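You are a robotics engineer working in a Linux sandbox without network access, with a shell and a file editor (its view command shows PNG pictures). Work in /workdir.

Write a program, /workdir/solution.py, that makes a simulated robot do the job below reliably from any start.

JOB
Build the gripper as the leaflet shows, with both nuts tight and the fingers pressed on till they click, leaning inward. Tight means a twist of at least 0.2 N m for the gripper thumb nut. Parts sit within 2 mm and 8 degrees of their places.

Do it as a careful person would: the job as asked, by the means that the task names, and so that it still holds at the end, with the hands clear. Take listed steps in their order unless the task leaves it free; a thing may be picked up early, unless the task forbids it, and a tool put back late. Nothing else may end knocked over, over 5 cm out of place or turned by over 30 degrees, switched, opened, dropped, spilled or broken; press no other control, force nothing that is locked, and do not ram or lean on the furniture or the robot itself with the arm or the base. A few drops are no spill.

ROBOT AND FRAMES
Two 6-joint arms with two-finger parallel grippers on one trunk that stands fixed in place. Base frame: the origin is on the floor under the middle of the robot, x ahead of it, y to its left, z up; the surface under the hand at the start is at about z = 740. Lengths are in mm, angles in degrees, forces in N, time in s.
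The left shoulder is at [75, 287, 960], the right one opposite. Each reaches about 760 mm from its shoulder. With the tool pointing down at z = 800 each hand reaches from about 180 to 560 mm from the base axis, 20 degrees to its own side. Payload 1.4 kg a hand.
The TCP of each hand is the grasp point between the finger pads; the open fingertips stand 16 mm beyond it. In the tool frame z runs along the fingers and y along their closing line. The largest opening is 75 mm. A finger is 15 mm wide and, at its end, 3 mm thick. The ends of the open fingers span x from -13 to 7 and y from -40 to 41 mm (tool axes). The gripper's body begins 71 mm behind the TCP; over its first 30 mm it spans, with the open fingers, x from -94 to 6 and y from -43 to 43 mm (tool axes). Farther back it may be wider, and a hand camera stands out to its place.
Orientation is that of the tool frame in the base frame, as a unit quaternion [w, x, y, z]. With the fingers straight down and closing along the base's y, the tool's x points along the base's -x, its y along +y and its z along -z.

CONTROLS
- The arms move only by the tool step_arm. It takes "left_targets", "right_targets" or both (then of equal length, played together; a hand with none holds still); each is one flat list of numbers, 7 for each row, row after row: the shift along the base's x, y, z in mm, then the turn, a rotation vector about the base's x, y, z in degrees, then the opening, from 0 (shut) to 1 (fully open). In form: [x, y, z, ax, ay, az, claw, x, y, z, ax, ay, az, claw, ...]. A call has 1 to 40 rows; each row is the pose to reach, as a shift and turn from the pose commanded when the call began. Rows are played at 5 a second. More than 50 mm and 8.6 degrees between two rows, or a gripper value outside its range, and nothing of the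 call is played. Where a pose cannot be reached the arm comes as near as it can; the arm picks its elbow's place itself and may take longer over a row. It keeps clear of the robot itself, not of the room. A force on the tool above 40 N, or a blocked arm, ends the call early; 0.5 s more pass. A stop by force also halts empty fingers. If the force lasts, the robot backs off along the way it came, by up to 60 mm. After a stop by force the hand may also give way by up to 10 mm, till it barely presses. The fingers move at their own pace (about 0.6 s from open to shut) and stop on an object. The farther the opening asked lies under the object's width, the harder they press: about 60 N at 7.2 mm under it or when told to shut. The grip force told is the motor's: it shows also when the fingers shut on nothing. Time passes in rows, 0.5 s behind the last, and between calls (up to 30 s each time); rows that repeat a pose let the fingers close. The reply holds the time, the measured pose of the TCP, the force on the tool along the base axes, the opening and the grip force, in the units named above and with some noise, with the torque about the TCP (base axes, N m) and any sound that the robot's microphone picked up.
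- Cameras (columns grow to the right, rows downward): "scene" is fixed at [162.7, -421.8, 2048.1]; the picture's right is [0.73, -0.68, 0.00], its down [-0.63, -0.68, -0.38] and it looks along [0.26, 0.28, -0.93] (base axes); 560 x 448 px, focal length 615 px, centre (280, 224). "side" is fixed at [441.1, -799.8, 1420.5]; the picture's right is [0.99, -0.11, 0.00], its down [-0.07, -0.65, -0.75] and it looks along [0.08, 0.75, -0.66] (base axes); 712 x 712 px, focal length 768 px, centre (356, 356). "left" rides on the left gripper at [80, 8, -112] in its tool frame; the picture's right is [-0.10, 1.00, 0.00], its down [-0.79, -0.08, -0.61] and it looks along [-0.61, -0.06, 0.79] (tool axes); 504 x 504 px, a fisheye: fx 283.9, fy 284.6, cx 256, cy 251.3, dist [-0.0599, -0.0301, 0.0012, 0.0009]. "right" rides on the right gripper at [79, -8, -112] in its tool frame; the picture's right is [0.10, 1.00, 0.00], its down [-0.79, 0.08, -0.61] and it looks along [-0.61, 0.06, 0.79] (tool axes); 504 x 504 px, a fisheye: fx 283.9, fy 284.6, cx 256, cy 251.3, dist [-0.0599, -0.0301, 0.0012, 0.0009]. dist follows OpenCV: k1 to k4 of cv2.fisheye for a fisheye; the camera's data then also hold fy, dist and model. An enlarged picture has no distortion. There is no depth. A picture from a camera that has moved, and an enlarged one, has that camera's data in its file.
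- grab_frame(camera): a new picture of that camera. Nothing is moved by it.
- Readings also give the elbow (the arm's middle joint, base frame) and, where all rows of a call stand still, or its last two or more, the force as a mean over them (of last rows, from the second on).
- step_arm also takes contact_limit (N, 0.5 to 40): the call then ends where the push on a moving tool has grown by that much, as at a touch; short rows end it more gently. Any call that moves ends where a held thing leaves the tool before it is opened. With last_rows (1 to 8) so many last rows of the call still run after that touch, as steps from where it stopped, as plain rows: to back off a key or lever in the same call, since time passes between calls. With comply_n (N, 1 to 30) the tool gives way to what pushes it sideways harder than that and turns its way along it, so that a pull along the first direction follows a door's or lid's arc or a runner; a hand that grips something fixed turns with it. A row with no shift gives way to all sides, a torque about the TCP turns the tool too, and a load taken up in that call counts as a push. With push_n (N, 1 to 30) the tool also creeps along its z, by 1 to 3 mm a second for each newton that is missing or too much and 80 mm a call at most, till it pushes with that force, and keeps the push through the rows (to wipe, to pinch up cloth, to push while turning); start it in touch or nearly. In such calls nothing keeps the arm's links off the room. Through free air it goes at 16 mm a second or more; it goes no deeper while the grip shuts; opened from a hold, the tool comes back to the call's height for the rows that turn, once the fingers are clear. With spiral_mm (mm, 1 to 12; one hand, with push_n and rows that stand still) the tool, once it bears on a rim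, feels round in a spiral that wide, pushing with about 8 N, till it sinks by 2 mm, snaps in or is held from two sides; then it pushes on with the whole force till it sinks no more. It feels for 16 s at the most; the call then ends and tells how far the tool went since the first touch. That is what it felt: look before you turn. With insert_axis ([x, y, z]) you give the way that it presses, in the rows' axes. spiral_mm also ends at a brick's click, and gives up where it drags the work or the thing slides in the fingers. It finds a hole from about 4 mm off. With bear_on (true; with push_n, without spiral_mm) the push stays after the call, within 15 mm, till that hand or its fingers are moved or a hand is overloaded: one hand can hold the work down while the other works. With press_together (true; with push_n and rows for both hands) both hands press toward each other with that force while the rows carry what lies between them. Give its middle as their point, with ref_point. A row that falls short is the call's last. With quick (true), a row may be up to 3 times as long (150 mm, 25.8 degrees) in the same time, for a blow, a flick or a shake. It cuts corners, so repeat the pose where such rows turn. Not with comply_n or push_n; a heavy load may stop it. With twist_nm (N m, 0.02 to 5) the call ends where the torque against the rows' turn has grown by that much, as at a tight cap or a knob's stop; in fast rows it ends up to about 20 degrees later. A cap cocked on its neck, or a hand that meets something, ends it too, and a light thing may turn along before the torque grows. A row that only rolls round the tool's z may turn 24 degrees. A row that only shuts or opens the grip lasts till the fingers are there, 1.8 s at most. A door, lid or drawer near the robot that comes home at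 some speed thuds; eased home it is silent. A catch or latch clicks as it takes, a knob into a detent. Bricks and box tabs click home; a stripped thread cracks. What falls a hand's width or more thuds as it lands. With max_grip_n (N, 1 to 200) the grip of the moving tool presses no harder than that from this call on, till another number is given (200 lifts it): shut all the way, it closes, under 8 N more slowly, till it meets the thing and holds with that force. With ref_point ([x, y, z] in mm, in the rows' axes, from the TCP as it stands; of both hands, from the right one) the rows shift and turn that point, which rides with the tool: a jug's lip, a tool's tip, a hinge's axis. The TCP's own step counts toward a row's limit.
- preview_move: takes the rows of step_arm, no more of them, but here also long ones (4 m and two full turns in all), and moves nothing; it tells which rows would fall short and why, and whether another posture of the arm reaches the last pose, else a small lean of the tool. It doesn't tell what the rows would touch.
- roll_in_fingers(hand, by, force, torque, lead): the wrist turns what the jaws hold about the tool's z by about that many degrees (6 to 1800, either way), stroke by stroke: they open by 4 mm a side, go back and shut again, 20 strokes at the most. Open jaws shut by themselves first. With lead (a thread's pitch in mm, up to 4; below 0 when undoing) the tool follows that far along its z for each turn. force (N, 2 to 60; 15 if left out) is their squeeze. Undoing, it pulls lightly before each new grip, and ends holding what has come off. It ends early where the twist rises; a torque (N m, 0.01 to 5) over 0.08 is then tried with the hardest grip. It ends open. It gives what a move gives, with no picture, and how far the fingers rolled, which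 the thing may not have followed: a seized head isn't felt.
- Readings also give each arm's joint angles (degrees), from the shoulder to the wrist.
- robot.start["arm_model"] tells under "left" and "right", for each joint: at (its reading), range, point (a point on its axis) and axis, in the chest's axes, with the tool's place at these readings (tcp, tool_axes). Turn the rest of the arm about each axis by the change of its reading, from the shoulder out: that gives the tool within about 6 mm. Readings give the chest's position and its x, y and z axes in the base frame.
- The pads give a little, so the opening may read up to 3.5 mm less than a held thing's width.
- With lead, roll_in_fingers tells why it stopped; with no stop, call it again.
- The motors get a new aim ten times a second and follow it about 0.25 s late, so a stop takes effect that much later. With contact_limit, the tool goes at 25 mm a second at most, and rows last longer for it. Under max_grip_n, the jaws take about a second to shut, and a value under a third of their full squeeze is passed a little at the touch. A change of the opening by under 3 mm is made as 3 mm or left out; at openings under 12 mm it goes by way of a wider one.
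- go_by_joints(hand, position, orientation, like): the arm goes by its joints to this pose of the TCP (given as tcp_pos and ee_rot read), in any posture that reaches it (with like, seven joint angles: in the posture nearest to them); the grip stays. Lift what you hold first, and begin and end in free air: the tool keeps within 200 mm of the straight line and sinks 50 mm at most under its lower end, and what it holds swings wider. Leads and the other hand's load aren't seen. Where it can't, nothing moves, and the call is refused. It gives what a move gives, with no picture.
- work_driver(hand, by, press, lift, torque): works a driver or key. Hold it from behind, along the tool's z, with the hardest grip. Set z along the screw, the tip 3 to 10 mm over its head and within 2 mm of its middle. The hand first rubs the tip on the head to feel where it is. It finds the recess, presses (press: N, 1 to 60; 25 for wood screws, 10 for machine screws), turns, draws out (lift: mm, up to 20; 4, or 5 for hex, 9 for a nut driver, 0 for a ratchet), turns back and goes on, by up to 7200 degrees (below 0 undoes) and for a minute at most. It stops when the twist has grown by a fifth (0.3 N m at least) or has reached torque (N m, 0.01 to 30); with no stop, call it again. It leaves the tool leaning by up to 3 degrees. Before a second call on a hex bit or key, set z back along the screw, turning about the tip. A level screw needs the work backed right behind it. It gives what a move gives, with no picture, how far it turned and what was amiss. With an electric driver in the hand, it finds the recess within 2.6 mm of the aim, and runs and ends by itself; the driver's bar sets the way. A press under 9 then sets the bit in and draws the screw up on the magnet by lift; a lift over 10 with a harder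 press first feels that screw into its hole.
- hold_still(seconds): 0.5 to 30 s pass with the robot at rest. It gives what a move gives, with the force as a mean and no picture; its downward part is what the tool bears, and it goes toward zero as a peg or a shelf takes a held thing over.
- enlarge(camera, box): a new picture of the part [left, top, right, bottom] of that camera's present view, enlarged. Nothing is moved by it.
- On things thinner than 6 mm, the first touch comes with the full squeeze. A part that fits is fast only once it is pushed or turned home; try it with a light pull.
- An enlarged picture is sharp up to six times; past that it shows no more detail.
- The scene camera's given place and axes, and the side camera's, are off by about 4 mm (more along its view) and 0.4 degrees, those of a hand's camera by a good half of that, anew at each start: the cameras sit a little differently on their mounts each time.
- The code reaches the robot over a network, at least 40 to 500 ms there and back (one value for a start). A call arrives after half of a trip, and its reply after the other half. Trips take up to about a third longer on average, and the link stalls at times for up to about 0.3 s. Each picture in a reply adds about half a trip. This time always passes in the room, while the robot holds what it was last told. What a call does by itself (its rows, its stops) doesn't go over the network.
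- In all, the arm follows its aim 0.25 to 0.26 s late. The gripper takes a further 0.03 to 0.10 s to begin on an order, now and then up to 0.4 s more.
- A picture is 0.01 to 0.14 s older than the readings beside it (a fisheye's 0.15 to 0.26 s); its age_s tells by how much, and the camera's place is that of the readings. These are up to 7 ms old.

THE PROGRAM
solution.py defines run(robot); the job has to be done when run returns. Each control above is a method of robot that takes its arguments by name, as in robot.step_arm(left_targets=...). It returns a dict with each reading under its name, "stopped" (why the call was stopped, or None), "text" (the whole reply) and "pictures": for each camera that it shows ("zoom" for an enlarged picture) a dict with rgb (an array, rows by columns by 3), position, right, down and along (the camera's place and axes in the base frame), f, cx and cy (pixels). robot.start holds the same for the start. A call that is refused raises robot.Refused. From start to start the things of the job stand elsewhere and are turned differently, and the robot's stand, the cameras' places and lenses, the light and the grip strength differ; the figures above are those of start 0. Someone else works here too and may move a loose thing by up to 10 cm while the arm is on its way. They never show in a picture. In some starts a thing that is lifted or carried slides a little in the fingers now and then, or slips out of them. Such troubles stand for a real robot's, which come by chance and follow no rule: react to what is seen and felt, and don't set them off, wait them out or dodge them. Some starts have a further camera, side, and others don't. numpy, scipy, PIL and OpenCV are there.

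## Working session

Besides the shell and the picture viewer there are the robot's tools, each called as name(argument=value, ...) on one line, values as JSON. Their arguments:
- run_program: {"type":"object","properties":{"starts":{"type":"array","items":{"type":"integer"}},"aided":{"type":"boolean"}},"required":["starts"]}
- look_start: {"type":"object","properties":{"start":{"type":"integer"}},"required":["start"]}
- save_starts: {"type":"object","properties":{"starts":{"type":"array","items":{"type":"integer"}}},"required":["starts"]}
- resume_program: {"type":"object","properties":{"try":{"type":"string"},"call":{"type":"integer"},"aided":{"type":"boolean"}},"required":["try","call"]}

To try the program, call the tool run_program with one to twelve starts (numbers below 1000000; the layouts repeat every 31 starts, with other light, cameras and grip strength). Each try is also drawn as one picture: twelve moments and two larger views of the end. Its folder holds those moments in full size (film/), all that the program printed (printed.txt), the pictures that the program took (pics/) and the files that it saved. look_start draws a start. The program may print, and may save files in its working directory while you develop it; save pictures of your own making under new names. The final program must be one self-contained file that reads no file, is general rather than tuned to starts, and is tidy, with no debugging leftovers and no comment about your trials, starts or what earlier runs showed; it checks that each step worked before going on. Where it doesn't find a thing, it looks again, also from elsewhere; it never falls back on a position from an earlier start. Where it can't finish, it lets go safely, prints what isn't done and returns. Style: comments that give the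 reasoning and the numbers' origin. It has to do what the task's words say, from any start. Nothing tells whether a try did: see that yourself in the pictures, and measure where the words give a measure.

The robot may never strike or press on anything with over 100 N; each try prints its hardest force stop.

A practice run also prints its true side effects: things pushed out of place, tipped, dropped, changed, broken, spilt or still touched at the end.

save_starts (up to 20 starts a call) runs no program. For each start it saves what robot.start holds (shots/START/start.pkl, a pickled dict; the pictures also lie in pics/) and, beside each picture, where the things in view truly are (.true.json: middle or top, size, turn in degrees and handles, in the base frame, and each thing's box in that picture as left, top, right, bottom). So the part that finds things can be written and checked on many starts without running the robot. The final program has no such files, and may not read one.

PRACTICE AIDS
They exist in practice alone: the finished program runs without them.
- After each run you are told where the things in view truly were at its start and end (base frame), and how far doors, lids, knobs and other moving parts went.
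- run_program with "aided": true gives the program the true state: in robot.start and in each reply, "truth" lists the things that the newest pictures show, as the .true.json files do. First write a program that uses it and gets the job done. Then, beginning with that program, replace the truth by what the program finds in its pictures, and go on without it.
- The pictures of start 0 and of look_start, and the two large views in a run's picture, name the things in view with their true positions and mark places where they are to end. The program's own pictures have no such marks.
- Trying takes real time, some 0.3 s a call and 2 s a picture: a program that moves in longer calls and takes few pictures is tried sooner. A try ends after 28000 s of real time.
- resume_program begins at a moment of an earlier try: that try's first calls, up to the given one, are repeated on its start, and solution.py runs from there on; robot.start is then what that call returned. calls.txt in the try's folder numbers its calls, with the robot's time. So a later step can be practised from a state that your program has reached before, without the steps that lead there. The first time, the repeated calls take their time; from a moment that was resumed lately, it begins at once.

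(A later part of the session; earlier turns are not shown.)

```bash
cd /workdir; cat src/a_geom.py src/d_parts.py src/h_grasp.py src/f_belief.py; cat dev.py; cat ed.py
```

```text
from functools import partial
from itertools import product

import cv2
import numpy as np
from scipy.linalg import block_diag
from scipy.optimize import linear_sum_assignment
from scipy.spatial import ConvexHull
from scipy.spatial.transform import Rotation

# ---------------------------------------------------------------------------------------------
# Rigid poses: 4 x 4 matrices in mm. Angles are in degrees wherever they are written down.
# ---------------------------------------------------------------------------------------------
X, Y, Z = np.eye(3)


def rot(vector):
    """The turn about a vector by its length in degrees."""
    return cv2.Rodrigues(np.radians(np.asarray(vector, float)))[0]


def rotvec(matrix):
    return np.degrees(Rotation.from_matrix(matrix[:3, :3]).as_rotvec())


def pose(place=(0, 0, 0), turn=None):
    out = np.eye(4)
    out[:3, 3] = place
    if turn is not None:
        out[:3, :3] = turn
    return out


def level(x, y, z, yaw=0.0):
    return pose((x, y, z), rot(Z * yaw))


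def inv(p):
    return pose(-p[:3, :3].T @ p[:3, 3], p[:3, :3].T)


def apply(p, points):
    return np.asarray(points, float) @ p[:3, :3].T + p[:3, 3]


def shifted(p, by):
    return pose(p[:3, 3] + by, p[:3, :3])


def turned(p, vector, about):
    """The pose after a turn about a point."""
    turn = rot(vector)
    return pose(about + turn @ (p[:3, 3] - about), turn @ p[:3, :3])


def norm(v):
    return float(np.linalg.norm(v))


def unit(v):
    return v / np.maximum(np.linalg.norm(v, axis=-1, keepdims=True), 1e-12)


def wrap(angle, period=360.0):
    return (angle + period / 2) % period - period / 2


def yaw_of(p):
    return float(np.degrees(np.arctan2(p[1, 0], p[0, 0])))


def angle_between(a, b):
    return float(np.degrees(np.arccos(np.clip(unit(a) @ unit(b), -1, 1))))


def gap(a, b):
    """From pose a to pose b: the shift (mm) and the turn (degrees), in the outer frame's axes."""
    return np.r_[b[:3, 3] - a[:3, 3], rotvec(b[:3, :3] @ a[:3, :3].T)]


def moved(p, by):
    """The reverse of gap."""
    return pose(p[:3, 3] + by[:3], rot(by[3:]) @ p[:3, :3])


def displaced(by, about=np.zeros(3)):
    """The motion that turns by by[3:] about a point and then shifts by by[:3]."""
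    turn = rot(by[3:])
    return pose(by[:3] + about - turn @ about, turn)


def carried(p):
    """Maps a small displacement of the frame p, in its own axes, to the outer frame's."""
    out = np.zeros((6, 6))
    out[:3, :3] = out[3:, 3:] = p[:3, :3]
    out[:3, 3:] = np.radians(np.cross(p[:3, 3], p[:3, :3].T)).T
    return out


def doubts(*sigmas):
    """The covariance of independent errors."""
    return np.diag(np.square(np.array(sigmas, float)))


from c_view import *
# ---------------------------------------------------------------------------------------------
# The kit. Sizes in mm, measured by fitting these shapes to enlarged pictures of the parts.
# Each frame has z up as the part is built in, with its origin in the part's underside.
# ---------------------------------------------------------------------------------------------
STUD_X = 66.0
TOOTH_PITCH = np.pi * 1.5      # module 1.5: the pinion has 16 teeth and is 27 mm across


def plate(height, holes):
    """The guide frame and the cover share the body's outline and its two stud holes."""
    for_studs = [cylinder(x, 0, 8.8, 0, height) for x in (-STUD_X, STUD_X)]
    return Shape([box(-76, 76, -29, 29, 0, height, 4, 0.3)], holes + for_studs, pitch=3)


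def slider():
    """Its origin lies under the post; the rack runs toward -x."""
    teeth = [Prism([[x - 1.7, 13.87], [x - 0.5, 10.5], [x + 0.5, 10.5], [x + 1.7, 13.87]], 0, 10)
             for x in -9.55 - TOOTH_PITCH * np.arange(9)]
    return Shape([box(-7, 7, -8, 13.87, 0, 10), box(-51, 7, 13.87, 22, 0, 10),
                  box(-6.6, 6.6, -7, 7, 10, 17.8, 0.8, 0.8),
                  box(-5.4, 5.4, -6, 6, 17.8, 30.8, 1, 1)] + teeth, pitch=1.5)


def pinion():
    tooth = [[9.6, -1.55], [13.4, -0.52], [13.4, 0.52], [9.6, 1.55]]
    teeth = [Prism(tooth, 0, 10, frame=level(0, 0, 0, 22.5 * k)) for k in range(16)]
    return Shape([cylinder(0, 0, 20.25, 0, 10)] + teeth, [cylinder(0, 0, 6.3, 0, 10)], pitch=2.5)


def finger():
    """Its origin lies under the socket; it leans toward -x."""
    on_edge = pose(turn=np.c_[X, Z, -Y])
    bend = [[-9, 20], [9, 20], [-2, 36], [-14, 36], [-14, 30]]
    return Shape([box(-9, 9, -10, 10, 0, 20, 0.4, 0.3), Prism(bend, -10, 10, 0, 0.3, on_edge),
                  box(-11, -5, -7, 7, 36, 57, 1, 1)], [box(-5.8, 5.8, -6.4, 6.4, 0, 14)],
                 [box(-9, 9, -10, 10, 14.1, 14.11)], pitch=1.5)


def tip():
    """Its wide faces are ribbed, and on its narrow ones a groove runs under its top."""
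    lines = [box(-6.55, 6.55, -8, 8, z, z + 3) for z in (4.7, 10.7, 16.7)] + [box(-5, 5, -10.5, 10.5, 22.1, 22.2)]
    return Shape([box(-6.55, 6.55, -10.5, 10.5, 0, 26, 1.6, 1.6)], [box(-3.3, 3.3, -7.3, 7.3, 0, 22)],
                 lines, seam_scale=1.7, pitch=1.5)


SHAPES = {
    "body": Shape([box(-76, 76, -29, 29, 8, 40, 4, 0.3), cylinder(0, 0, 83.8, 0.3, 7.3, 0.8)]
                  + [cylinder(x, 0, 7.85, 40, 88.3, 1.6) for x in (-STUD_X, STUD_X)],
                  [box(-30.4, 10.4, -10.4, 10.4, 16, 40)], pitch=3),
    "servo": Shape([box(-20, 20, -10, 10, 0, 35.7, 1, 1), cylinder(10, 0, 5.8, 35.7, 52, 1.5)],
                   seams=[box(-20.1, 20.1, -10.1, 10.1, 12.3, 24.2, 1)]),
    "spacer": Shape([cylinder(0, 0, 16, 0, 12, 0.5)], [cylinder(0, 0, 8.8, 0, 12)]),
    "frame": plate(16.5, [box(-41, 41, -22.4, 22.4, 6, 16.5), cylinder(0, 0, 9, 0, 6)]),
    "pinion": pinion(),
    "slider": slider(),
    "cover": plate(5.8, [box(x, x + 29.6, -7.5, 7.5, 0, 5.8) for x in (-41.6, 12)]),
    "nut": Shape([cylinder(0, 0, 25.3, 4, 14), cylinder(0, 0, 14, 0, 4)],
                 [cylinder(0, 0, 9.6, 9, 14)]),
    "finger": finger(),
    "tip": tip(),
    "tray": Shape([box(-120, 120, -125, 125, 0, 12, 10, 1)],
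                  [box(-117, 117, -122, 122, 4, 12, 8)], pitch=6),
}

# The robot's hand in its tool frame, measured the same way.
MOST_OPENING = 75.0
JAW_END = 16.0       # the jaws end this far beyond the TCP
PAD_X = -1.0         # the middle of their ends


def jaw(side, sections, **options):
    """Sections are (z, back x, front x, thickness); the pad lies in y = 0."""
    rings = [[[x, side * y, z] for x in (back, front) for y in (0, thick)]
             for z, back, front, thick in sections]
    return Shape([Solid(a + b) for a, b in zip(rings, rings[1:])], **options)


def jaw_stress(points):
    """Only the short edge at its end tells how far out a jaw is; the pad's front edge hardly shows."""
    x, y, z = points.T
    return np.where(x < 5.3, 1, np.where(z > JAW_END - 0.1, 8, np.abs(y) > 0.1))


JAW_SECTIONS = [(JAW_END, -5.9, 5.4, 2.85), (-11.2, -29.1, 5.55, 7.55), (-50, -51.7, 6.2, 23.1)]
JAWS = {side: jaw(side, JAW_SECTIONS) for side in (-1, 1)}
JAW_OUTLINES = {side: jaw(side, JAW_SECTIONS, pitch=1, stress=jaw_stress) for side in (-1, 1)}
JAW_ROOTS = {side: jaw(side, [(-44, -48, 7, 21), (-58, -94, 7, 25), (-71, -94, 7, 25)], pitch=12)
             for side in (-1, 1)}
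PALM = Shape([box(-94, 8, -50, 50, -105, -62), box(-94, -10, -34, 34, -200, -105)], pitch=12)
CAMERA_ARM = Shape([box(70, 104, -24, 24, -137, -102), box(-10, 70, -12, 12, -138, -112)], pitch=12)


def hand_shapes(tool, opening):
    """The hand as a list of (shape, pose)."""
    jaws = [(shapes[side], tool @ pose(Y * side * opening / 2))
            for shapes in (JAWS, JAW_ROOTS) for side in (-1, 1)]
    return jaws + [(PALM, tool), (CAMERA_ARM, tool)]


from g_arm import *
# ---------------------------------------------------------------------------------------------
# How each part can be held, how it can lie, and which of its poses look and fit alike
# ---------------------------------------------------------------------------------------------
MAT_Z = 740.0
LEANS = (0, 4, -4, 7, -7, 10, -10)


def turns(count, flip=False):
    about_z = [level(0, 0, 0, 360 * k / count) for k in range(count)]
    return about_z + [p @ pose(Z * flip, rot(X * 180)) for p in about_z if flip]


class Kind:
    """A kind of part. Each hold is (point between two faces, closing axis, width, depths that the
    jaws' ends may reach beyond that point, leans of the closing axis, cost). force is the grip in N,
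    tilt the most that the tool may be off the upright when the part is built in. The lesser holds
    are off its middle or weak, and only serve to move it."""

    def __init__(self, name, alike, weight_at, force, tilt, holds, lesser=(), mass=0.0):
        self.name, self.shape, self.alike, self.mass = name, SHAPES[name], np.array(alike), mass
        self.weight_at, self.force, self.tilt = np.array(weight_at, float), force, tilt
        self.holds, self.firm = holds + list(lesser), len(holds)
        self.is_round = len(alike) >= 16
        self._grasps = self._rests = None

    @property
    def grasps(self):
        """Tool poses in the part's frame, with their widths, costs, pinched points, firmness, and
        for each the two grasps that come 10 degrees further round (itself where there is none)."""
        if self._grasps is None:
            found, numbers = [], {}
            for hold, (point, axis, width, depths, leans, cost) in enumerate(self.holds):
                first = -Z if abs(axis @ Z) < 0.5 else X
                for side, depth, lean, step in product((1, -1), depths, leans, range(36)):
                    along = rot(axis * 10 * step) @ first
                    turn = np.c_[np.cross(side * axis, along), side * axis, along]
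                    straight = pose(point - turn @ [PAD_X, 0, JAW_END - depth], turn)
                    # With a lean, the higher jaw still has to reach that depth.
                    deeper = width / 2 * abs(np.tan(np.radians(lean)))
                    tool = turned(straight, turn[:, 0] * lean, np.array(point, float))
                    tool = shifted(tool, tool[:3, 2] * deeper)
                    if clearance(hand_shapes(straight, width + 7), [(self.shape, np.eye(4))], 2) >= 1.5:
                        numbers[hold, side, depth, lean, step] = len(found)
                        found.append((tool, width, cost + abs(lean) / 2 + depths.index(depth),
                                      (point, axis), hold < self.firm))
            beside = [[numbers.get((*key[:4], (key[4] + by) % 36), number) for by in (-1, 1)]
                      for key, number in numbers.items()]
            self._grasps = [np.array(column, float) for column in zip(*found)] + [np.array(beside)]
        return self._grasps

    @property
    def rests(self):
        """The poses in which it lies still on z = 0, with its weight over the origin; upright first."""
        if self._rests is None:
            corners, self._rests = self.shape.corners, []
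            downs = [-Z, Z] + ([X] if self.is_round else list(Solid(corners).normals))
            for down in downs:
                lie = Rotation.align_vectors([-Z], [down])[0].as_matrix()
                points = (corners - self.weight_at) @ lie.T
                foot = points[points[:, 2] < points[:, 2].min() + 0.05, :2]
                rolls = self.is_round and down is X
                if not rolls and (np.linalg.matrix_rank(foot - foot[0], 0.1) < 2
                                  or ConvexHull(foot).equations[:, 2].max() > 0.12 * points[:, 2].min()):
                    continue
                known = [(rest @ self.alike)[:, 2, :3] for rest in self._rests]
                if not any((ups @ lie[2]).max() > 0.999 for ups in known):
                    self._rests.append(pose(-lie @ self.weight_at - Z * points[:, 2].min(), lie))
        return self._rests


BETWEEN_TEETH = rot(Z * 11.25) @ Y
KINDS = {kind.name: kind for kind in (
    Kind("body", turns(1), (0, 0, 22), 60, 35,
         [((0, 0, 26), Y, 58, (9, 5), LEANS, 0)], mass=0.85),
    Kind("servo", turns(1), (0, 0, 18), 30, 20,
         [((0, 0, 31), Y, 20, (3.5,), (0,), 0), ((0, 0, 31), X, 40, (3.5,), (0,), 3)],
         [((0, 0, 19), Y, 20, (5,), (0,), 2), ((0, 0, 19), X, 40, (5,), (0,), 3)]),
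    Kind("spacer", turns(24, 12), (0, 0, 6), 25, 20,
         [((0, 0, 6), Y, 16, (3.5, 2), (0,), 0)]),
    Kind("frame", turns(2), (0, 0, 7), 40, 20,
         [((0, 0, 10), Y, 58, (6, 2), LEANS, 0)],
         [((0, y, 13), Y, 6.6, (4.5,), LEANS, 2) for y in (-25.7, 25.7)]),
    Kind("pinion", turns(16, 10), (0, 0, 5), 25, 20,
         [((0, 0, 5), BETWEEN_TEETH, 26.5, (2.5, 1), (0,), 0)]),
    Kind("slider", turns(1), (-13, 10, 8), 30, 20,
         [((0, 0, 25), Y, 12, (4.5,), (0,), 0), ((0, 0, 25), X, 10.8, (4.5,), (0,), 0)],
         [((0, 7, 5), Y, 30, (2.5,), (0,), 4), ((-22, 18, 5), Z, 10, (2,), (0,), 4)]),
    Kind("cover", turns(2), (0, 0, 2.9), 40, 10,
         [((0, 0, 2.9), Y, 58, (1.6,), LEANS[:3], 0)],
         [((0, 0, 2.9), Y, 58, (1.6,), LEANS[3:], 0)]
         + [((x, y, 2.9), Y, 21.5, (4, 1.6), LEANS, 2) for x in (-26.8, 26.8) for y in (-18.25, 18.25)]),
    Kind("nut", turns(24), (0, 0, 8), 30, 1,
         [((0, 0, 9), Y, 25.3, (4.5,), (0,), 0)]),
    Kind("finger", turns(1), (-3, 0, 22), 50, 20,
         [((-5, 0, 28), Y, 20, (8,), (0,), 0)],
         [((-8, 0, 47), X, 6, (8, 4.5), (0,), 1), ((0, 0, 10), X, 18, (5,), (0,), 3)]),
    Kind("tip", turns(2), (0, 0, 14), 40, 20,
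         [((0, 0, 16), Y, 21, (8, 4), (0,), 0), ((0, 0, 16), X, 13, (8, 4), (0,), 3)]),
)}
from e_kin import *
# ---------------------------------------------------------------------------------------------
# What is known only roughly (the arms' flaws, the cameras' mounts, the things' places) is held in
# one extended Kalman filter, so that every picture improves all that it bears on.
# ---------------------------------------------------------------------------------------------
class Belief:
    def __init__(self):
        self.mean, self.cov = np.zeros(0), np.zeros((0, 0))

    def add(self, doubt):
        """Makes room for more unknowns and tells where they are."""
        first = len(self.mean)
        self.mean, self.cov = np.r_[self.mean, np.zeros(len(doubt))], block_diag(self.cov, doubt)
        return slice(first, len(self.mean))

    def fade(self, span, kept, doubt):
        """Some unknowns have drifted: a share of their values is kept, and doubt is added."""
        kept = np.broadcast_to(kept, len(doubt))
        self.mean[span] *= kept
        self.cov[span] *= kept[:, None]
        self.cov[:, span] *= kept
        self.cov[span, span] += doubt

    def replace(self, span, rates, doubt):
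        """Some unknowns give way to new ones, which depend on all the old ones by these rates."""
        shared = rates @ self.cov
        self.cov[span], self.cov[:, span] = shared, shared.T
        self.cov[span, span] = shared @ rates.T + doubt
        self.mean[span] = 0

    def learn(self, relation, noise, fit):
        """Takes in a fit. relation() gives the expected pose in the camera's frame and its rates."""
        before = self.mean.copy()
        for _ in range(3):
            where, rates = relation()
            doubt = rates @ self.cov @ rates.T + noise
            gain = self.cov @ np.linalg.solve(doubt, rates).T
            miss = gap(np.eye(4), inv(where) @ fit.where)
            self.mean = before + gain @ (miss + rates @ (self.mean - before))
        left = np.linalg.inv(np.linalg.inv(doubt) + fit.information)
        self.cov = self.cov - gain @ (doubt - left) @ gain.T
        self.cov = (self.cov + self.cov.T) / 2


class Frame:
    """A pose that rides with a parent (None: the room) and is known within some doubt."""

    def __init__(self, belief, parent, local, doubt):
        self.belief, self.span = belief, belief.add(doubt)
        self.parent, self.nominal = parent, local

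    def put(self, parent, local, doubt):
        self.parent, self.nominal = parent, local
        self.belief.fade(self.span, 0.0, doubt)

    def hand_over(self, parent, place, kept, doubt):
        """It now lies at that place of the room and rides with another parent. kept maps its old
        error against that parent to the new one, and doubt is added, both in the room's axes."""
        axes = carried(pose(turn=place[:3, :3]))
        rates = self.rates(place) - (parent.rates(place) if parent else 0)
        self.belief.replace(self.span, axes.T @ kept @ axes @ rates, axes.T @ doubt @ axes)
        self.parent, self.nominal = parent, inv(parent.pose) @ place if parent else place

    def in_own_axes(self, doubt, about):
        """A doubt that is given in the room's axes, with its turns about a point of the room."""
        rates = carried(inv(self.pose) @ pose(about))
        return rates @ doubt @ rates.T

    def blur(self, doubt):
        self.belief.fade(self.span, 1.0, doubt)

    @property
    def local(self):
        return self.nominal @ displaced(self.belief.mean[self.span])

    @property
    def pose(self):
        return self.parent.pose @ self.local if self.parent else self.local

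    def rates(self, at):
        """How a frame that rides with this one, and now lies at that pose, moves with the unknowns."""
        out = self.parent.rates(at) if self.parent else np.zeros((6, len(self.belief.mean)))
        out[:, self.span] += carried(inv(at) @ self.pose)
        return out


"""Development harness: logging, overlays, checkpoints."""
import sys, os, time, pickle, traceback
os.environ.setdefault('OMP_NUM_THREADS','1'); os.environ.setdefault('OPENBLAS_NUM_THREADS','1')
sys.path.insert(0,'/workdir/src'); sys.path.insert(0,'/workdir')
import importlib, glob
MODS=[importlib.import_module(os.path.basename(f)[:-3]) for f in sorted(glob.glob('/workdir/src/[a-z]_*.py'))]
globals().update({k:v for k,v in vars(MODS[-1]).items() if not k.startswith('__')})
import truth as TR
cv2.setNumThreads(1)
np.set_printoptions(precision=2,suppress=True,linewidth=200)
STATE={'calls':0,'t0':time.time(),'pic':0,'time':0,'truth':None,'log':None}
def fmt(w):
    if isinstance(w,(float,np.floating)): return '%.2f'%w
    if isinstance(w,np.ndarray): return '['+' '.join('%.2f'%v for v in w.ravel())+']'
    return str(w)
def note(*words):
    if STATE['log'] is None: STATE['log']=open('log.txt','a')
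    STATE['log'].write('%d t%.0f r%.0f '%(STATE['calls'],STATE['time'],time.time()-STATE['t0'])+' '.join(map(fmt,words))+'\n'); STATE['log'].flush()
for m in MODS: m.note=note
class Proxy:
    def __init__(s,robot): s.__dict__['robot']=robot; s.__dict__['start']=robot.start; s.__dict__['Refused']=robot.Refused
    def __getattr__(s,name):
        f=getattr(s.robot,name)
        def call(**k):
            r=f(**k); STATE['calls']+=1; STATE['time']=r.get('time_s',STATE['time'])
            if r.get('truth'): STATE['truth']=r['truth']
            if name in('step_arm','hold_still'):
                for line in r['text'].split('\n'):
                    if not line.startswith(("stops so far","left_","right_","chest",'time_s','stopped','left joints allow','right joints allow')) and line.strip(): note('  TEXT',line[:260])
            if r.get('stopped'): note('  STOP',r['stopped'])
            return r
        return call
def overlay(picture,where,parts,screens,name,label=''):
    im=cv2.cvtColor(picture.rgb,cv2.COLOR_RGB2BGR).copy(); e=Edges(picture,where,parts,screens)
    if len(e):
        px,_=e.project(where); sure=e.match(where,1.3)[2]
        for p,s in zip(px,sure): cv2.circle(im,tuple(int(round(v*4)) for v in p),4,(0,255,0) if s>0.3 else (255,0,255),-1,cv2.LINE_AA,2)
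    cv2.putText(im,label,(4,im.shape[0]-8),0,0.6,(0,255,255),2)
    os.makedirs('ov',exist_ok=True); cv2.imwrite('ov/%s.jpg'%name,im)
_measure=Scene.measure
def measure(self,camera,pictures,thing,company=(),stray=None,*a,**k):
    before=inv(camera.pose)@thing.pose@pose(thing.shape.middle); t=time.process_time()
    fit=_measure(self,camera,pictures,thing,company,stray,*a,**k)
    after=inv(camera.pose)@thing.pose@pose(thing.shape.middle); STATE['pic']+=1; seems=self.relation(camera,thing)[0]
    R=camera.pose[:3,:3]; g=gap(before,after); g=np.r_[R@g[:3],R@g[3:]]
    rates=self.relation(camera,thing)[1]; Rt=thing.pose[:3,:3]; sd=np.sqrt(np.diag(Rt@rates[:3]@self.belief.cov@rates[:3].T@Rt.T))
    note('  m%d'%STATE['pic'],thing.name,'+%d'%len(company),'held' if isinstance(thing.parent,Arm) else '', 'q %.2f n %d'%(fit.quality,fit.count) if fit else 'NONE','d',g,'sd',sd,'sw %.1f%%'%(100*self.belief.mean[thing.swell][0]),'cpu %.1f'%(time.process_time()-t))
    to=inv(camera.pose); parts=[(t.shape,inv(after)@to@t.pose) for t in (thing,*company)]
    screens=[(t.shape,to@t.pose) for t in self.things if t is not thing and t not in company]
    if isinstance(camera.parent,Arm): screens+=[(s,to@p) for s,p in hand_shapes(camera.parent.pose,camera.parent.width)[:-1]]
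    overlay(pictures[0],seems,parts,[(sh,seems@inv(after)@p) for sh,p in screens],'%04d'%STATE['pic'],'%d %s %s'%(STATE['pic'],thing.name,'%.2f'%fit.quality if fit else 'NONE'))
    return fit
Scene.measure=measure
_play=Arm.play
def play(self,*a,**k):
    p_before=self.pressed; p0=self.pose; aim0=self.chain.forward(self.aim)
    try: return _play(self,*a,**k)
    finally:
        with open('joints.txt','a') as f: f.write('%d %d %.2f '%(STATE['calls'],self.side,STATE['time'])+' '.join('%.3f'%v for v in (*self.q,*self.aim,*self.reply[self.hand+'_wrist_force'],*self.reply[self.hand+'_wrist_torque']))+'\n')
        if STATE.get('verbose',True):
            p=self.pose; note('    ',self.hand[0],'at',p[:3,3],'moved',gap(p0,p),'aim+',gap(aim0,self.chain.forward(self.aim))[:3],'lead',gap(self.chain.forward(self.q),self.chain.forward(self.aim))[:3],'p %.1f'%p_before,'w %.1f'%self.width,'F',np.array(self.reply[self.hand+'_wrist_force']),'T',np.array(self.reply[self.hand+'_wrist_torque']))
Arm.play=play
class Pick(pickle.Pickler):
    def persistent_id(s,o):
        if isinstance(o,Proxy): return 'robot'
        if isinstance(o,Kind): return 'kind:'+o.name
        if isinstance(o,Shape):
            for n,sh in SHAPES.items():
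                if sh is o: return 'shape:'+n
def checkpoint(obj,label=''):
    os.makedirs('ck',exist_ok=True)
    with open('ck/%05d.pkl'%STATE['calls'],'wb') as f: Pick(f).dump((obj,{k:STATE[k] for k in('calls','pic','time')}))
    note('CHECKPOINT',STATE['calls'],label)
def restore(robot,run,call):
    class Un(pickle.Unpickler):
        def persistent_load(s,p):
            return robot if p=='robot' else KINDS[p[5:]] if p.startswith('kind:') else SHAPES[p[6:]]
    obj,st=Un(open('/workdir/runs/%s/ck/%05d.pkl'%(run,call),'rb')).load(); STATE.update(st); return obj
def layout_of(robot):
    """Which of the saved layouts this start is (by the arms' start poses)."""
    best=[]
    for t in robot.start['truth']:
        if t['name']=='gripper body': c=np.array(t['centre'])
    for s in range(31):
        b=[t for t in TR.all_truth(s) if t['name']=='gripper body'][0]; best.append(norm(np.array(b['centre'])-c)+abs(wrap(b['yaw']-[t for t in robot.start['truth'] if t['name']=='gripper body'][0]['yaw'])))
    return int(np.argmin(best))
def true_gap(thing):
    """Nearest true thing of that name against the belief."""
    best=None
    for t in STATE['truth'] or []:
        if TR.NAMES.get(t['name'])==thing.name:
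            d=norm(np.array(t['centre'])-apply(thing.pose,thing.shape.middle))
            if best is None or d<best[0]: best=(d,t)
    if best: note('  TRUTH',thing.name,best[1]['centre'],'yaw',best[1]['yaw'],'tilt',best[1]['tilt'],'z',best[1]['foot_top_z'],'belief',apply(thing.pose,thing.shape.middle),'yaw',yaw_of(thing.pose),'tilt',angle_between(thing.pose[:3,2],Z))
def mark(scene,label): checkpoint(scene,label)
for m in MODS: m.mark=mark
def aided_scene(robot):
    sc=Scene(robot); s=layout_of(robot); note('layout',s)
    TR.fill(sc,TR.all_truth(s),0.6,1.0); return sc
def named(sc,name,parent=False): return [t for t in sc.things if t.name==name and (parent is False or t.parent is parent)]
def guarded(f):
    def run(robot):
        try: f(Proxy(robot))
        except Exception as e:
            note('EXC',traceback.format_exc()); print(repr(e)[:200])
        note('END'); print('calls',STATE['calls'],'real %.0f'%(time.time()-STATE['t0']),'cpu %.0f'%time.process_time())
    return run
def sub(p,*pairs):
    p='/workdir/src/'+p; s=open(p).read()
    for a,b in zip(pairs[::2],pairs[1::2]):
        assert a in s,(p,a)
        s=s.replace(a,b)
    open(p,'w').write(s)
```

```bash
cd /workdir; cat src/l_find.py; cat tl.sh lg.sh lv.sh lz.sh ov.sh
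```

```text
from k_skill import *
# ---------------------------------------------------------------------------------------------
# Finding things anew: by their colours and outlines in a view of the table from above, and then
# by their edges
# ---------------------------------------------------------------------------------------------
MAT_COLOUR = np.array([-0.41, 0.12, -0.31])      # red, blue and brightness, as TopView.paint has them
PAINTS = {"body": "light", "servo": "dark", "spacer": "brass", "frame": "blue", "pinion": "brass",
          "slider": "light", "cover": "dark", "nut": "brass", "finger": "light", "tip": "orange"}


class TopView:
    """Pictures of one camera, thrown onto the table's plane. Rows run along x, columns along y."""

    def __init__(self, camera, pictures, low, high, pitch, farthest=np.inf):
        self.eye, self.low, self.pitch = camera[:3, 3], np.array(low, float), pitch
        cells = np.stack(np.meshgrid(*(np.arange(n) for n in (high - self.low) / pitch), indexing="ij"), -1)
        self.points = self.point(cells)
        self.rgb, self.seen = np.zeros(self.points.shape, np.float32), np.zeros(cells.shape[:2], bool)
        ahead = apply(inv(camera), self.points)
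        for picture in pictures:
            pixels = picture.project(ahead)
            shown = picture.shows(pixels, 2) & (ahead[..., 2] > 20) & (np.linalg.norm(ahead, axis=-1) < farthest)
            smooth = cv2.GaussianBlur(picture.rgb.astype(np.float32), (0, 0), 0.7)
            self.rgb[shown] = cv2.remap(smooth, pixels.astype(np.float32), None, cv2.INTER_LINEAR)[shown]
            self.seen |= shown
        # The mat is green; all else here is grey or has at least as much red as green, or is blue.
        r, g, b = np.moveaxis(self.rgb + 1, -1, 0)
        self.is_mat = self.seen & (g - r > 0.08 * (r + g + b)) & (b < 1.3 * g)

    def point(self, cell):
        flat = self.low + self.pitch * np.asarray(cell, float)
        return np.concatenate([flat, np.full(flat.shape[:-1] + (1,), MAT_Z + TRAY_FLOOR)], -1)

    def cells(self, points):
        """Where points of the room show."""
        flat = self.eye[:2] + (points[:, :2] - self.eye[:2]) * (
            (self.eye[2] - MAT_Z - TRAY_FLOOR) / (self.eye[2] - points[:, 2:]))
        return (flat - self.low) / self.pitch

    def outline(self, parts, first=(0, 0), size=None):
        """For each cell of the view, or of a window in it, which of some (shape, pose) covers it:
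        the uppermost, counted from 1."""
        covered = np.zeros(self.seen.shape if size is None else size, np.uint8)
        solids = [(number, apply(place, solid.corners))
                  for number, (shape, place) in enumerate(parts, 1) for solid in shape.solids]
        for number, corners in sorted(solids, key=lambda solid: solid[1][:, 2].max()):
            cells = np.round(16 * (self.cells(corners) - first)[:, ::-1]).astype(np.int32)
            cv2.fillConvexPoly(covered, cv2.convexHull(cells), number, shift=4)
        return covered

    def blank(self, cells, colours):
        """Takes these colours out of some cells and out of their next neighbours."""
        self.paints[(cv2.dilate(np.uint8(cells), np.ones((5, 5))) > 0) & np.isin(self.paints, colours)] = ""

    def paint(self, trays):
        """Sorts the cells by colour. Colours are taken as logarithms and against the trays' beige,
        which takes out the light and the camera's cast; the limits lie between the clusters that
        the parts form in enlarged pictures."""
        r, g, b = np.moveaxis(np.log(self.rgb + 8), -1, 0)
        colours = np.stack([r - g, b - g, (r + g + b) / 3], -1)
        in_tray = self.seen & (self.outline([(tray.shape, tray.pose) for tray in trays]) > 0)
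        colours -= np.median(colours[self.is_mat], 0) - MAT_COLOUR
        is_beige = in_tray & (np.abs(colours[..., :2]).max(-1) < 0.06)
        if is_beige.sum() > 2000:
            colours[..., :2] -= np.median(colours[is_beige], 0)[:2]
        red, blue, bright = np.moveaxis(colours, -1, 0)
        is_mat = (red < -0.22) & (blue < 0.3)
        greyness = blue + 0.3 * red      # nil for beige, for the mat and for blends of the two
        # The light falls off across the table; shadows are left out of the reckoning of that.
        is_plain = is_lit = self.seen & (is_mat | is_beige & (greyness < 0.02))
        plain = bright - MAT_COLOUR[2] * is_mat
        for _ in range(3):
            total, share = (cv2.blur(np.float32(v * is_lit), (201, 201)) for v in (plain, 1))
            light = total / np.maximum(share, 0.01)
            is_lit = is_plain & (plain > light - 0.05)
        bright = bright - light
        rules = {"blue": blue > 0.3,
                 "mat": is_mat,
                 "brass": (blue < -0.2) & (red < -0.55 * blue),
                 "orange": (blue < -0.2) & (red < -1.8 * blue),
                 "dark": (red > 0.15) | (bright < -0.5) & (greyness > 0.03),
                 "light": (greyness > 0.035) | (bright > 0.12) & (greyness > 0.015) | ~in_tray}
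        self.paints = np.select([~self.seen, *rules.values()], ["", *rules], "beige")


def guess_trays(onlooker, picture):
    """The two places where a tray's outline is best filled with something else and ringed by mat."""
    view = TopView(onlooker.camera.pose, [picture], (250, -800), (850, 800), 4.0)
    other = (view.seen * (1 - 2.0 * view.is_mat)).astype(np.float32)
    offsets = np.stack(np.meshgrid(*[np.arange(-38, 39) * view.pitch] * 2, indexing="ij"), -1)
    yaws, scores = np.arange(-99, -80, 3.0), []
    for yaw in yaws:
        outside = (np.abs(offsets @ rot(Z * yaw)[:2, :2]) - SHAPES["tray"].half[:2]).max(-1)
        pattern = np.where(np.abs(outside) < 14, -np.sign(outside), 0.2 * (outside < 0))
        scores.append(cv2.filter2D(other, -1, pattern.astype(np.float32), borderType=cv2.BORDER_CONSTANT))
    # The trays stand on the mat between the robot's stand and the leaflet.
    scores, places = np.array(scores) - 1e4 * (np.abs(view.points[..., 0] - 500) > 130), []
    for _ in range(2):
        k, *cell = np.unravel_index(scores.argmax(), scores.shape)
        places.append(level(*view.point(cell)[:2], MAT_Z, yaws[k]))
        scores[:, np.linalg.norm(view.points - view.point(cell), axis=-1) < 400] = -1e5
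    return sorted(places, key=lambda place: -place[1, 3])



def colours_of(scene, thing):
    return [PAINTS[t.name] for t in (thing, *scene.children(thing))]


def ground(scene, view, cell, name):
    """The point under a part whose middle shows in that cell: on the table, or on what is built."""
    far = view.point(cell)
    way = (view.eye - far) / (view.eye - far)[2]
    if not scene.body.is_lost:
        points = far + np.arange(90, 10, -0.5)[:, None] * way - 8 * Z
        hits = np.any([shape.contains(apply(inv(place), points))
                       for shape, place in scene.shapes_of(scene.body, scene.body.pose)], 0)
        if hits.any():
            return points[hits.argmax()]
    return far + way * (scene.floor(far + 8 * way, name) - far[2])


def outline_matches(scene, view, thing, patch):
    """The ways in which the thing may lie in a patch of cells, as (score, pose). The score is near
    1 where its outline is filled with its colour, has none of that round it and covers the patch."""
    cells = np.argwhere(patch)
    middle = ground(scene, view, cells.mean(0), thing.name)
    reach = int(2 * thing.shape.radius / view.pitch) + 30
    first, last = cells.min(0) - reach, cells.max(0) + reach + 1
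    paints, patch = (np.pad(a, reach)[first[0] + reach:last[0] + reach, first[1] + reach:last[1] + reach]
                     for a in (view.paints, patch))
    own = np.isin(paints, colours_of(scene, thing))
    # A slider's shaded sides look like the tray.
    filling = own - 0.6 * (paints == "mat") - (0.1 if thing.name == "slider" else 0.6) * (paints == "beige")
    found = []
    for rest in thing.kind.rests[:1 if thing is scene.body else None]:
        period = 360 / sum((rest @ alike @ inv(rest))[2, 2] > 0.99 for alike in thing.kind.alike)
        ring = []
        for yaw in np.arange(0, period, min(200 / thing.shape.radius, 7.5) if period > 20 else period):
            place = level(*middle, yaw) @ rest
            parts = scene.shapes_of(thing, place)
            spread = view.cells(np.vstack([apply(at, shape.corners) for shape, at in parts]))
            corner, size = np.floor(spread.min(0)).astype(int) - 5, np.ptp(spread, axis=0).astype(int) + 12
            inside = np.float32(view.outline(parts, corner, np.minimum(size, last - first)) > 0)
            if not 0.3 * inside.sum() < len(cells) < 5 * inside.sum():
                continue
            around = cv2.dilate(inside, np.ones((9, 9))) - cv2.dilate(inside, np.ones((3, 3)))
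            filled, spilled, covered = (cv2.matchTemplate(np.float32(values), pattern, cv2.TM_CCORR)
                                        for values, pattern in ((filling, inside), (own, around), (patch, inside)))
            scores = 0.6 * (filled - 0.7 * spilled) / inside.sum() + 0.4 * covered / len(cells)
            best = np.unravel_index(scores.argmax(), scores.shape)
            # The nearer a part is to the eye, the less it has to move for a cell.
            nearness = (view.eye - apply(place, thing.shape.middle))[2] / (view.eye[2] - MAT_Z - TRAY_FLOOR)
            ring.append((scores.max(), shifted(place, np.r_[first + best - corner, 0] * view.pitch * nearness)))
        peaks = [match for k, match in enumerate(ring)
                 if match[0] >= max(ring[k - 1][0], ring[(k + 1) % len(ring)][0], 0.4)]
        found += sorted(peaks, key=lambda match: -match[0])[:int(np.ceil(period / 70))]
    return found


def examine(scene, viewer, view, things, patch):
    """What a patch may be. Tells an enlarged picture of it, and for some names (merit, pose)."""
    matches = [(score, thing, place) for thing in things
               for score, place in outline_matches(scene, view, thing, patch)]
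    if not matches:
        return None, {}
    matches.sort(key=lambda match: -match[0])
    top, thing, place = matches[0]
    middle, radius = apply(place, thing.shape.middle), thing.shape.radius
    picture = viewer.zoom(middle + (radius + 12) * np.vstack([np.eye(3), -np.eye(3)]))
    merits = {}
    for score, thing, place in matches[:16]:
        if score > top - 0.25 and norm(apply(place, thing.shape.middle) - middle) < radius:
            axes = carried(pose(turn=place[:3, :3].T))
            doubt = axes @ doubts(2, 2, 0.3, 0.3, 0.3, 200 / thing.shape.radius) @ axes.T
            fit = locate([picture], inv(viewer.camera.pose) @ place, scene.shapes_of(thing, np.eye(4)),
                         [], doubt, thing.shape.middle)
            note("    hyp", thing.name, score, fit.quality, fit.count, place[:3, 3], place[2, :3], yaw_of(place))
            # Where it is hard to tell, a part is taken to stand upright, as nearly all come.
            merit = fit.quality + 0.5 * score + 0.05 * (place[2, 2] > 0.99)
            if fit.quality > 0.4 and merit > merits.get(thing.name, (0.8,))[0]:
                merits[thing.name] = merit, viewer.camera.pose @ fit.where
    return picture, merits


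def search(scene, viewer, view):
    """Looks for the lost parts among the patches of colour that no known thing accounts for."""
    if view.is_mat.sum() < 2000:
        return
    view.paint(scene.trays)
    known = [thing for thing in scene.things if not (thing.parent is scene.body and scene.body.is_lost)]
    expected = np.array([""] + [PAINTS[thing.name] for thing in known])[
        view.outline([(thing.shape, thing.pose) for thing in known])]
    for colour in set(PAINTS.values()):
        view.blank(expected == colour, [colour])
    lost, sites = scene.lost, []
    for colour in dict.fromkeys(PAINTS[thing.name] for thing in lost):
        things = {thing.name: thing for thing in lost if PAINTS[thing.name] == colour}
        colours = [c for thing in things.values() for c in colours_of(scene, thing)]
        tried = np.zeros(view.seen.shape, bool)
        for _ in range(25):
            left = cv2.medianBlur(np.uint8(np.isin(view.paints, colours) & ~tried), 3)
            left = cv2.morphologyEx(left, cv2.MORPH_OPEN, np.ones((3, 3)))
            count, labels, stats, _ = cv2.connectedComponentsWithStats(left)
            areas = stats[1:, cv2.CC_STAT_AREA] * view.pitch ** 2
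            if count < 2 or areas.max() < 70:      # a third of what a spacer covers
                break
            patch = labels == areas.argmax() + 1
            note("  patch", colour, areas.max(), view.point(np.argwhere(patch).mean(0)))
            picture, merits = examine(scene, viewer, view, things.values(), patch)
            if merits:
                sites.append((picture, merits))
                name = max(merits, key=lambda name: merits[name][0])
                view.blank(view.outline(scene.shapes_of(things[name], merits[name][1])), ["light", "dark", *colours])
            else:
                tried |= patch
    worth = np.array([[merits.get(thing.name, (0,))[0] for _, merits in sites] for thing in lost])
    for row, column in zip(*linear_sum_assignment(worth, maximize=True)) if sites else ():
        if worth[row, column]:
            thing, (picture, merits) = lost[row], sites[column]
            place = merits[thing.name][1]
            foot = apply(place, thing.shape.corners)[:, 2].min()
            is_raised = foot > MAT_Z + 16
            floor = foot if is_raised else scene.floor(apply(place, thing.shape.middle), thing.name)
            thing.lay(resting(thing, place, floor), 15, 4)
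            thing.blur(is_raised * thing.in_own_axes(doubts(0, 0, 2, 4, 4, 0), place[:3, 3]))
            if not scene.measure(viewer.camera, [picture], thing, scene.children(thing)):
                thing.lose()
            note("FOUND", thing.name, worth[row, column], thing.pose[:3, 3], thing.pose[2, :3], yaw_of(thing.pose))


def table_of(scene):
    """The corners of the part of the mat on which things may lie."""
    middle = np.mean([tray.pose[1, 3] for tray in scene.trays])
    return np.array([200, middle - 560]), np.array([690, middle + 560])


def search_from_hand(scene, arm):
    view = TopView(arm.camera.pose, [arm.shoot()], *table_of(scene), 1.0, farthest=520)
    search(scene, arm, view)


def viewpoint(arm, point, height, unlike=None):
    """The easiest upright tool pose over a point, turned well away from another pose if so asked."""
    tools = np.array([within_reach(arm, level(*point[:2], height, yaw) @ pose(turn=rot(Y * 180)))
                      for yaw in range(0, 360, 15)])
    costs = arm.strain(tools) + np.linalg.norm(tools[:, :2, 3] - point[:2], axis=1) / 10
    costs += 2 * (tools[:, :3, 0] @ (arm.pose if unlike is None else -unlike)[:3, 0] * -1)
    return tools[costs.argmin()] if np.isfinite(costs.min()) else None


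def find_trays(scene):
    for onlooker in scene.onlookers:
        if any(tray.is_lost for tray in scene.trays):
            for tray, place in zip(scene.trays, guess_trays(onlooker, onlooker.shoot())):
                if tray.is_lost:
                    tray.lay(place, 15, 3)
                    picture = onlooker.zoom(corners_of(tray, 20))
                    tray.is_lost = not scene.measure(onlooker.camera, [picture], tray, least=0.35)


def survey(scene):
    """Checks that all loose things lie where they are thought to, and looks for those that don't."""
    for arm in scene.arms:
        park(scene, arm)
    first = scene.onlookers[0]
    for thing in scene.trays + scene.children(None):
        if not thing.is_lost and not scene.measure(first.camera, [first.zoom(corners_of(thing, 25))], thing,
                                                   scene.children(thing), thing.sliding(4, 6), LEAST_QUALITY):
            thing.lose()
    find_trays(scene)
    low, high = table_of(scene)
    points = np.array(list(product(*map(np.linspace, low, high, (25, 55)), [MAT_Z])))
    for onlooker in scene.onlookers:
        if scene.lost:
            search(scene, onlooker, TopView(onlooker.camera.pose, onlooker.tiles(points), low, high, 1.0))


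def search_with_hands(scene):
    """From over the place where a lost part was last, and then from over all the table."""
    low, high = table_of(scene)
    last = [thing.pose[:2, 3] for thing in scene.lost if thing.pose[2, 3] > 0]
    for point in last + list(product((500, 300), np.linspace(low[1] + 200, high[1] - 200, 5))):
        arm = scene.arms[int(point[1] < 0)]
        tool = viewpoint(arm, np.array(point), 930)
        if scene.lost and tool is not None:
            park(scene, arm.other)
            travel(scene, arm, tool, MOST_OPENING)
            search_from_hand(scene, arm)
#!/bin/bash
# usage: tl.sh run... ; insertion history
for r in "$@"; do echo == $r; python - runs/$r/log.txt <<'P'
import sys,re
out=''
for l in open(sys.argv[1]):
    w=l.split()
    if len(w)<5: continue
    v=[float(x) for x in re.findall(r'-?\d+\.\d+',l)]
    if w[3]=='touched':
        if not out: out='%s %s'%(w[0],w[4])
        out+=' (%.1f %.1f %.1f)'%tuple(v[:3])
    elif w[3]=='BUILT': print(out,'=>',w[5][0],'[%.1f %.1f %.1f | %.1f]'%(*v[:3],v[5]),'click'*(w[-1]=='True')); out=''
    elif w[3]=='TROUBLE': print(out,'TROUBLE',w[0],' '.join(w[4:14])); out=''
    elif w[3]=='CENTRE' or w[3:5]==['NUT','END']: print(out,' '.join(w[3:])[:150]); out=''
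P
done
#!/bin/bash
# usage: lg.sh run [from_call to_call] ; without moves
grep -v '^[0-9]* t[0-9]* r[0-9]*      [lr] at' runs/$1/log.txt | awk -v a=${2:-0} -v b=${3:-999999} '($1>=a && $1<=b) || $1 !~ /^[0-9]+$/' | grep -v "stops so far" | sed 's/ cpu [0-9.]*//; s/  */ /g'
#!/bin/bash
awk -v a=${2:-0} -v b=${3:-999999} '($1>=a && $1<=b)' runs/$1/log.txt | grep -v "stops so far" | sed 's/ cpu [0-9.]*//; s/  */ /g; s/ T \[.*//; s/\(\.[0-9]\)[0-9]/\1/g; s/ t[0-9]* r[0-9]*//'
#!/bin/bash
# compact moves: call, position, lead, force
./lv.sh "$@" | sed -E 's/ moved \[[^]]*\]//; s/ sd \[.*//; s/ [lr] at//' | cut -c1-130
#!/bin/bash
# usage: ov.sh run cols scale n1 n2 ...
r=$1; c=$2; s=$3; shift 3; f=""; for n in "$@"; do f="$f runs/$r/ov/$(printf %04d $n).jpg"; done
python - $c $s $f <<'P'
import sys,cv2; sys.path.insert(0,'/workdir')
from mont import montage
ims=[cv2.resize(cv2.imread(f),(600,600),interpolation=cv2.INTER_AREA) for f in sys.argv[3:]]
montage(ims,int(sys.argv[1]),'/workdir/pics/m.png',float(sys.argv[2]))
P
```

```bash
cd /workdir; ./tl.sh 030_start1002 | cut -c1-260; ./tl.sh 030_start996 | cut -c1-300 | head -14; ls runs | tail -12
```

```text
== 030_start1002
 TROUBLE 82 the jaws shut to 60.5 mm on the body
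 TROUBLE 144 the jaws shut to 60.8 mm on the body
 TROUBLE 207 the jaws shut to 60.8 mm on the body
 TROUBLE 270 the jaws shut to 60.8 mm on the body
414 servo (0.3 0.5 0.4) => T [-0.0 0.2 -0.0 | 0.1] 
484 spacer (0.2 -0.0 0.4) => T [-0.2 -0.1 -0.0 | -0.0] 
552 spacer (0.0 -0.0 1.1) => T [0.2 0.0 0.0 | 0.1] 
656 frame (0.8 1.2 23.4) (0.2 -0.2 13.1) (-0.3 -0.8 0.8) => T [-0.1 0.2 -0.0 | 0.1] 
749 pinion (0.8 0.1 0.1) => T [0.3 0.1 0.1 | -0.2] 
813 slider (0.5 0.3 -0.0) => T [-0.1 0.3 -0.0 | -0.1] 
864 slider (2.0 -1.1 10.0) (1.7 -0.8 10.3) (1.6 -0.6 10.2) (1.8 -1.1 10.2) (1.6 -0.3 10.5) (1.0 -0.7 9.8) (1.3 -0.1 10.3) (0.9 -0.7 10.5) (0.1 -0.7 0.1) => T [-0.1 -0.4 0.1 | -0.2] 
1101 cover (0.4 -0.7 4.5) (0.5 -0.5 4.6) => T [-0.1 -0.1 0.1 | -0.1] 
1172 nut (-0.5 0.0 -0.5) NUT END [-0.09 -0.22 -6.57] 2198.24 body [319.16 1.84] -90.38
1333 nut (0.8 1.5 4.2) (1.3 1.4 4.5) (3.2 0.6 4.7) (2.1 2.9 4.7) (-1.6 0.2 -1.3) NUT END [0.01 0.06 -6.04] 2215.07 body [310.11 5.91] -103.36
1551 finger (-0.6 -2.0 12.5) (-0.5 -2.0 12.6) (-0.5 -1.9 12.6) (-0.7 -1.9 12.9) (-0.8 -1.4 13.1) (0.7 0.4 12.6) (0.5 -0.1 0.3) => T [0.2 -0.5 -0.1 | 0.1] click
1702 finger (-0.5 -1.3 13.8) (1.2 1.5 1.6) => T [0.7 0.3 0.1 | 0.4] click
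1778 tip (0.8 1.2 18.6) (0.9 1.2 18.2) (0.9 0.8 18.5) (0.8 0.9 18.7) (0.1 1.1 18.5) (0.6 0.4 18.7) (0.2 -2.8 18.9) (0.5 -1.8 18.5) (0.4 -0.1 18.5) (0.3 -0.1 18.8) (0.3 -0.1 18.5) (0.2 0.6 18.5) (-0.4 1.0 18.4) (0.4 1.0 18.5) (0.7 0.1 18.8) (0.7 0.8 18.6) (-0.4
2171 tip (0.1 -0.1 20.3) (0.4 0.1 20.4) (0.5 0.0 20.3) (-0.1 -1.7 1.5) => T [0.0 0.1 0.0 | -0.5] 
2289 tip (-0.6 0.8 18.8) (-0.1 0.4 15.9) => T [-0.1 0.0 0.2 | -0.1] 
 CENTRE 0.19 [array([ 18.33, 0.19, 111.96]), array([-18.04, 0.38, 112.17])]
== 030_start996
167 servo (-0.3 -1.2 2.2) => T [0.0 0.2 -0.0 | 0.2] 
 TROUBLE 184 something is in the left hand's way
282 spacer (0.2 -1.0 -1.1) => T [-0.3 0.0 -0.0 | 0.1] 
350 spacer (1.3 -1.1 -2.0) => T [-0.1 -0.1 -0.0 | 0.0] 
450 frame (1.5 3.0 35.2) (0.9 0.4 22.6) (1.5 2.1 22.9) (0.8 2.4 22.1) (0.7 2.7 21.6) (0.6 2.6 21.5) (0.6 2.8 21.4) (0.8 2.5 21.5) (0.0 0.1 2.8) => T [0.1 0.0 0.0 | -0.1] 
646 pinion (0.3 -0.2 -1.3) => T [-0.1 -0.2 0.0 | 0.2] 
702 slider (0.4 0.1 9.6) (0.2 0.3 9.6) (0.2 0.7 9.4) (0.0 0.2 9.4) (0.9 -0.1 9.3) (-0.3 0.2 9.3) (0.5 0.6 9.5) (0.3 -0.1 9.6) (0.6 -0.0 9.8) (-0.1 0.7 9.7) (0.1 1.1 9.9) (0.1 0.2 9.8) (0.5 0.1 9.7) (-0.4 0.4 9.7) (0.1 0.8 10.0) (-0.3 0.2 9.7) (0.1 1.7 10.0) (-0.0 1.2 9.8) (0.0 1.4 9.7) (0.3 0.5 9.8)
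1125 slider (1.1 1.1 11.0) (-0.6 -0.0 9.8) (-0.3 0.7 9.9) (-0.1 0.2 9.9) (0.5 0.5 10.4) (-0.4 0.6 9.4) (0.1 0.5 8.8) (-0.1 0.3 9.7) (-0.1 0.5 9.9) (-0.1 0.4 9.7) (0.0 1.3 10.4) (0.3 0.1 9.5) (0.5 -0.1 9.2) (-0.4 -0.2 9.4) (0.3 -0.1 9.9) (0.2 -1.1 9.8) (0.5 -1.5 9.9) (0.6 -1.2 10.1) (0.7 -0.9 9.9) (0
1554 slider (-0.6 0.4 8.9) (-0.6 0.3 8.9) (0.9 2.5 8.9) (0.9 0.2 8.9) (1.0 0.2 8.8) (0.2 -0.0 9.1) (0.8 -0.1 8.4) (0.8 -1.2 8.8) (0.8 0.9 8.5) (-0.3 -0.3 8.8) (-0.1 -0.1 8.8) (0.1 -0.4 8.6) (0.5 -0.3 8.3) (-0.2 0.1 8.3) (0.1 0.5 8.5) (0.2 -0.4 8.8) (-0.8 0.1 8.6) (-0.5 0.1 8.4) (-0.1 1.0 8.3) (0.1 0
1979 slider (-0.4 1.6 10.8) (0.0 1.2 10.5) (-0.1 1.3 10.2) (-0.0 0.5 10.3) (0.2 0.3 10.1) (-0.8 0.1 10.1) (-0.2 0.3 9.9) (0.3 -3.5 -0.4) => T [-0.0 -1.8 0.5 | 0.4] 
2135 slider (-0.6 -0.6 8.8) (-0.3 -0.1 9.0) (-0.8 4.3 -1.1) => T [-0.5 4.8 -0.1 | 0.4] 
 => T [-0.4 4.6 -0.0 | 0.4] 
2223 slider (0.8 -0.4 9.1) (0.8 -0.2 9.3) (1.0 0.3 9.2) (1.0 0.2 9.0) (1.0 0.3 8.9) (0.7 0.4 9.2) (0.1 2.6 -0.4) => T [-0.1 2.9 -0.0 | -0.2] 
025_start994
025_start995
026_start0
027_start0
028_start1002
028_start996
029_start0
029_start1002
029_start993
029_start996
030_start1002
030_start996
```

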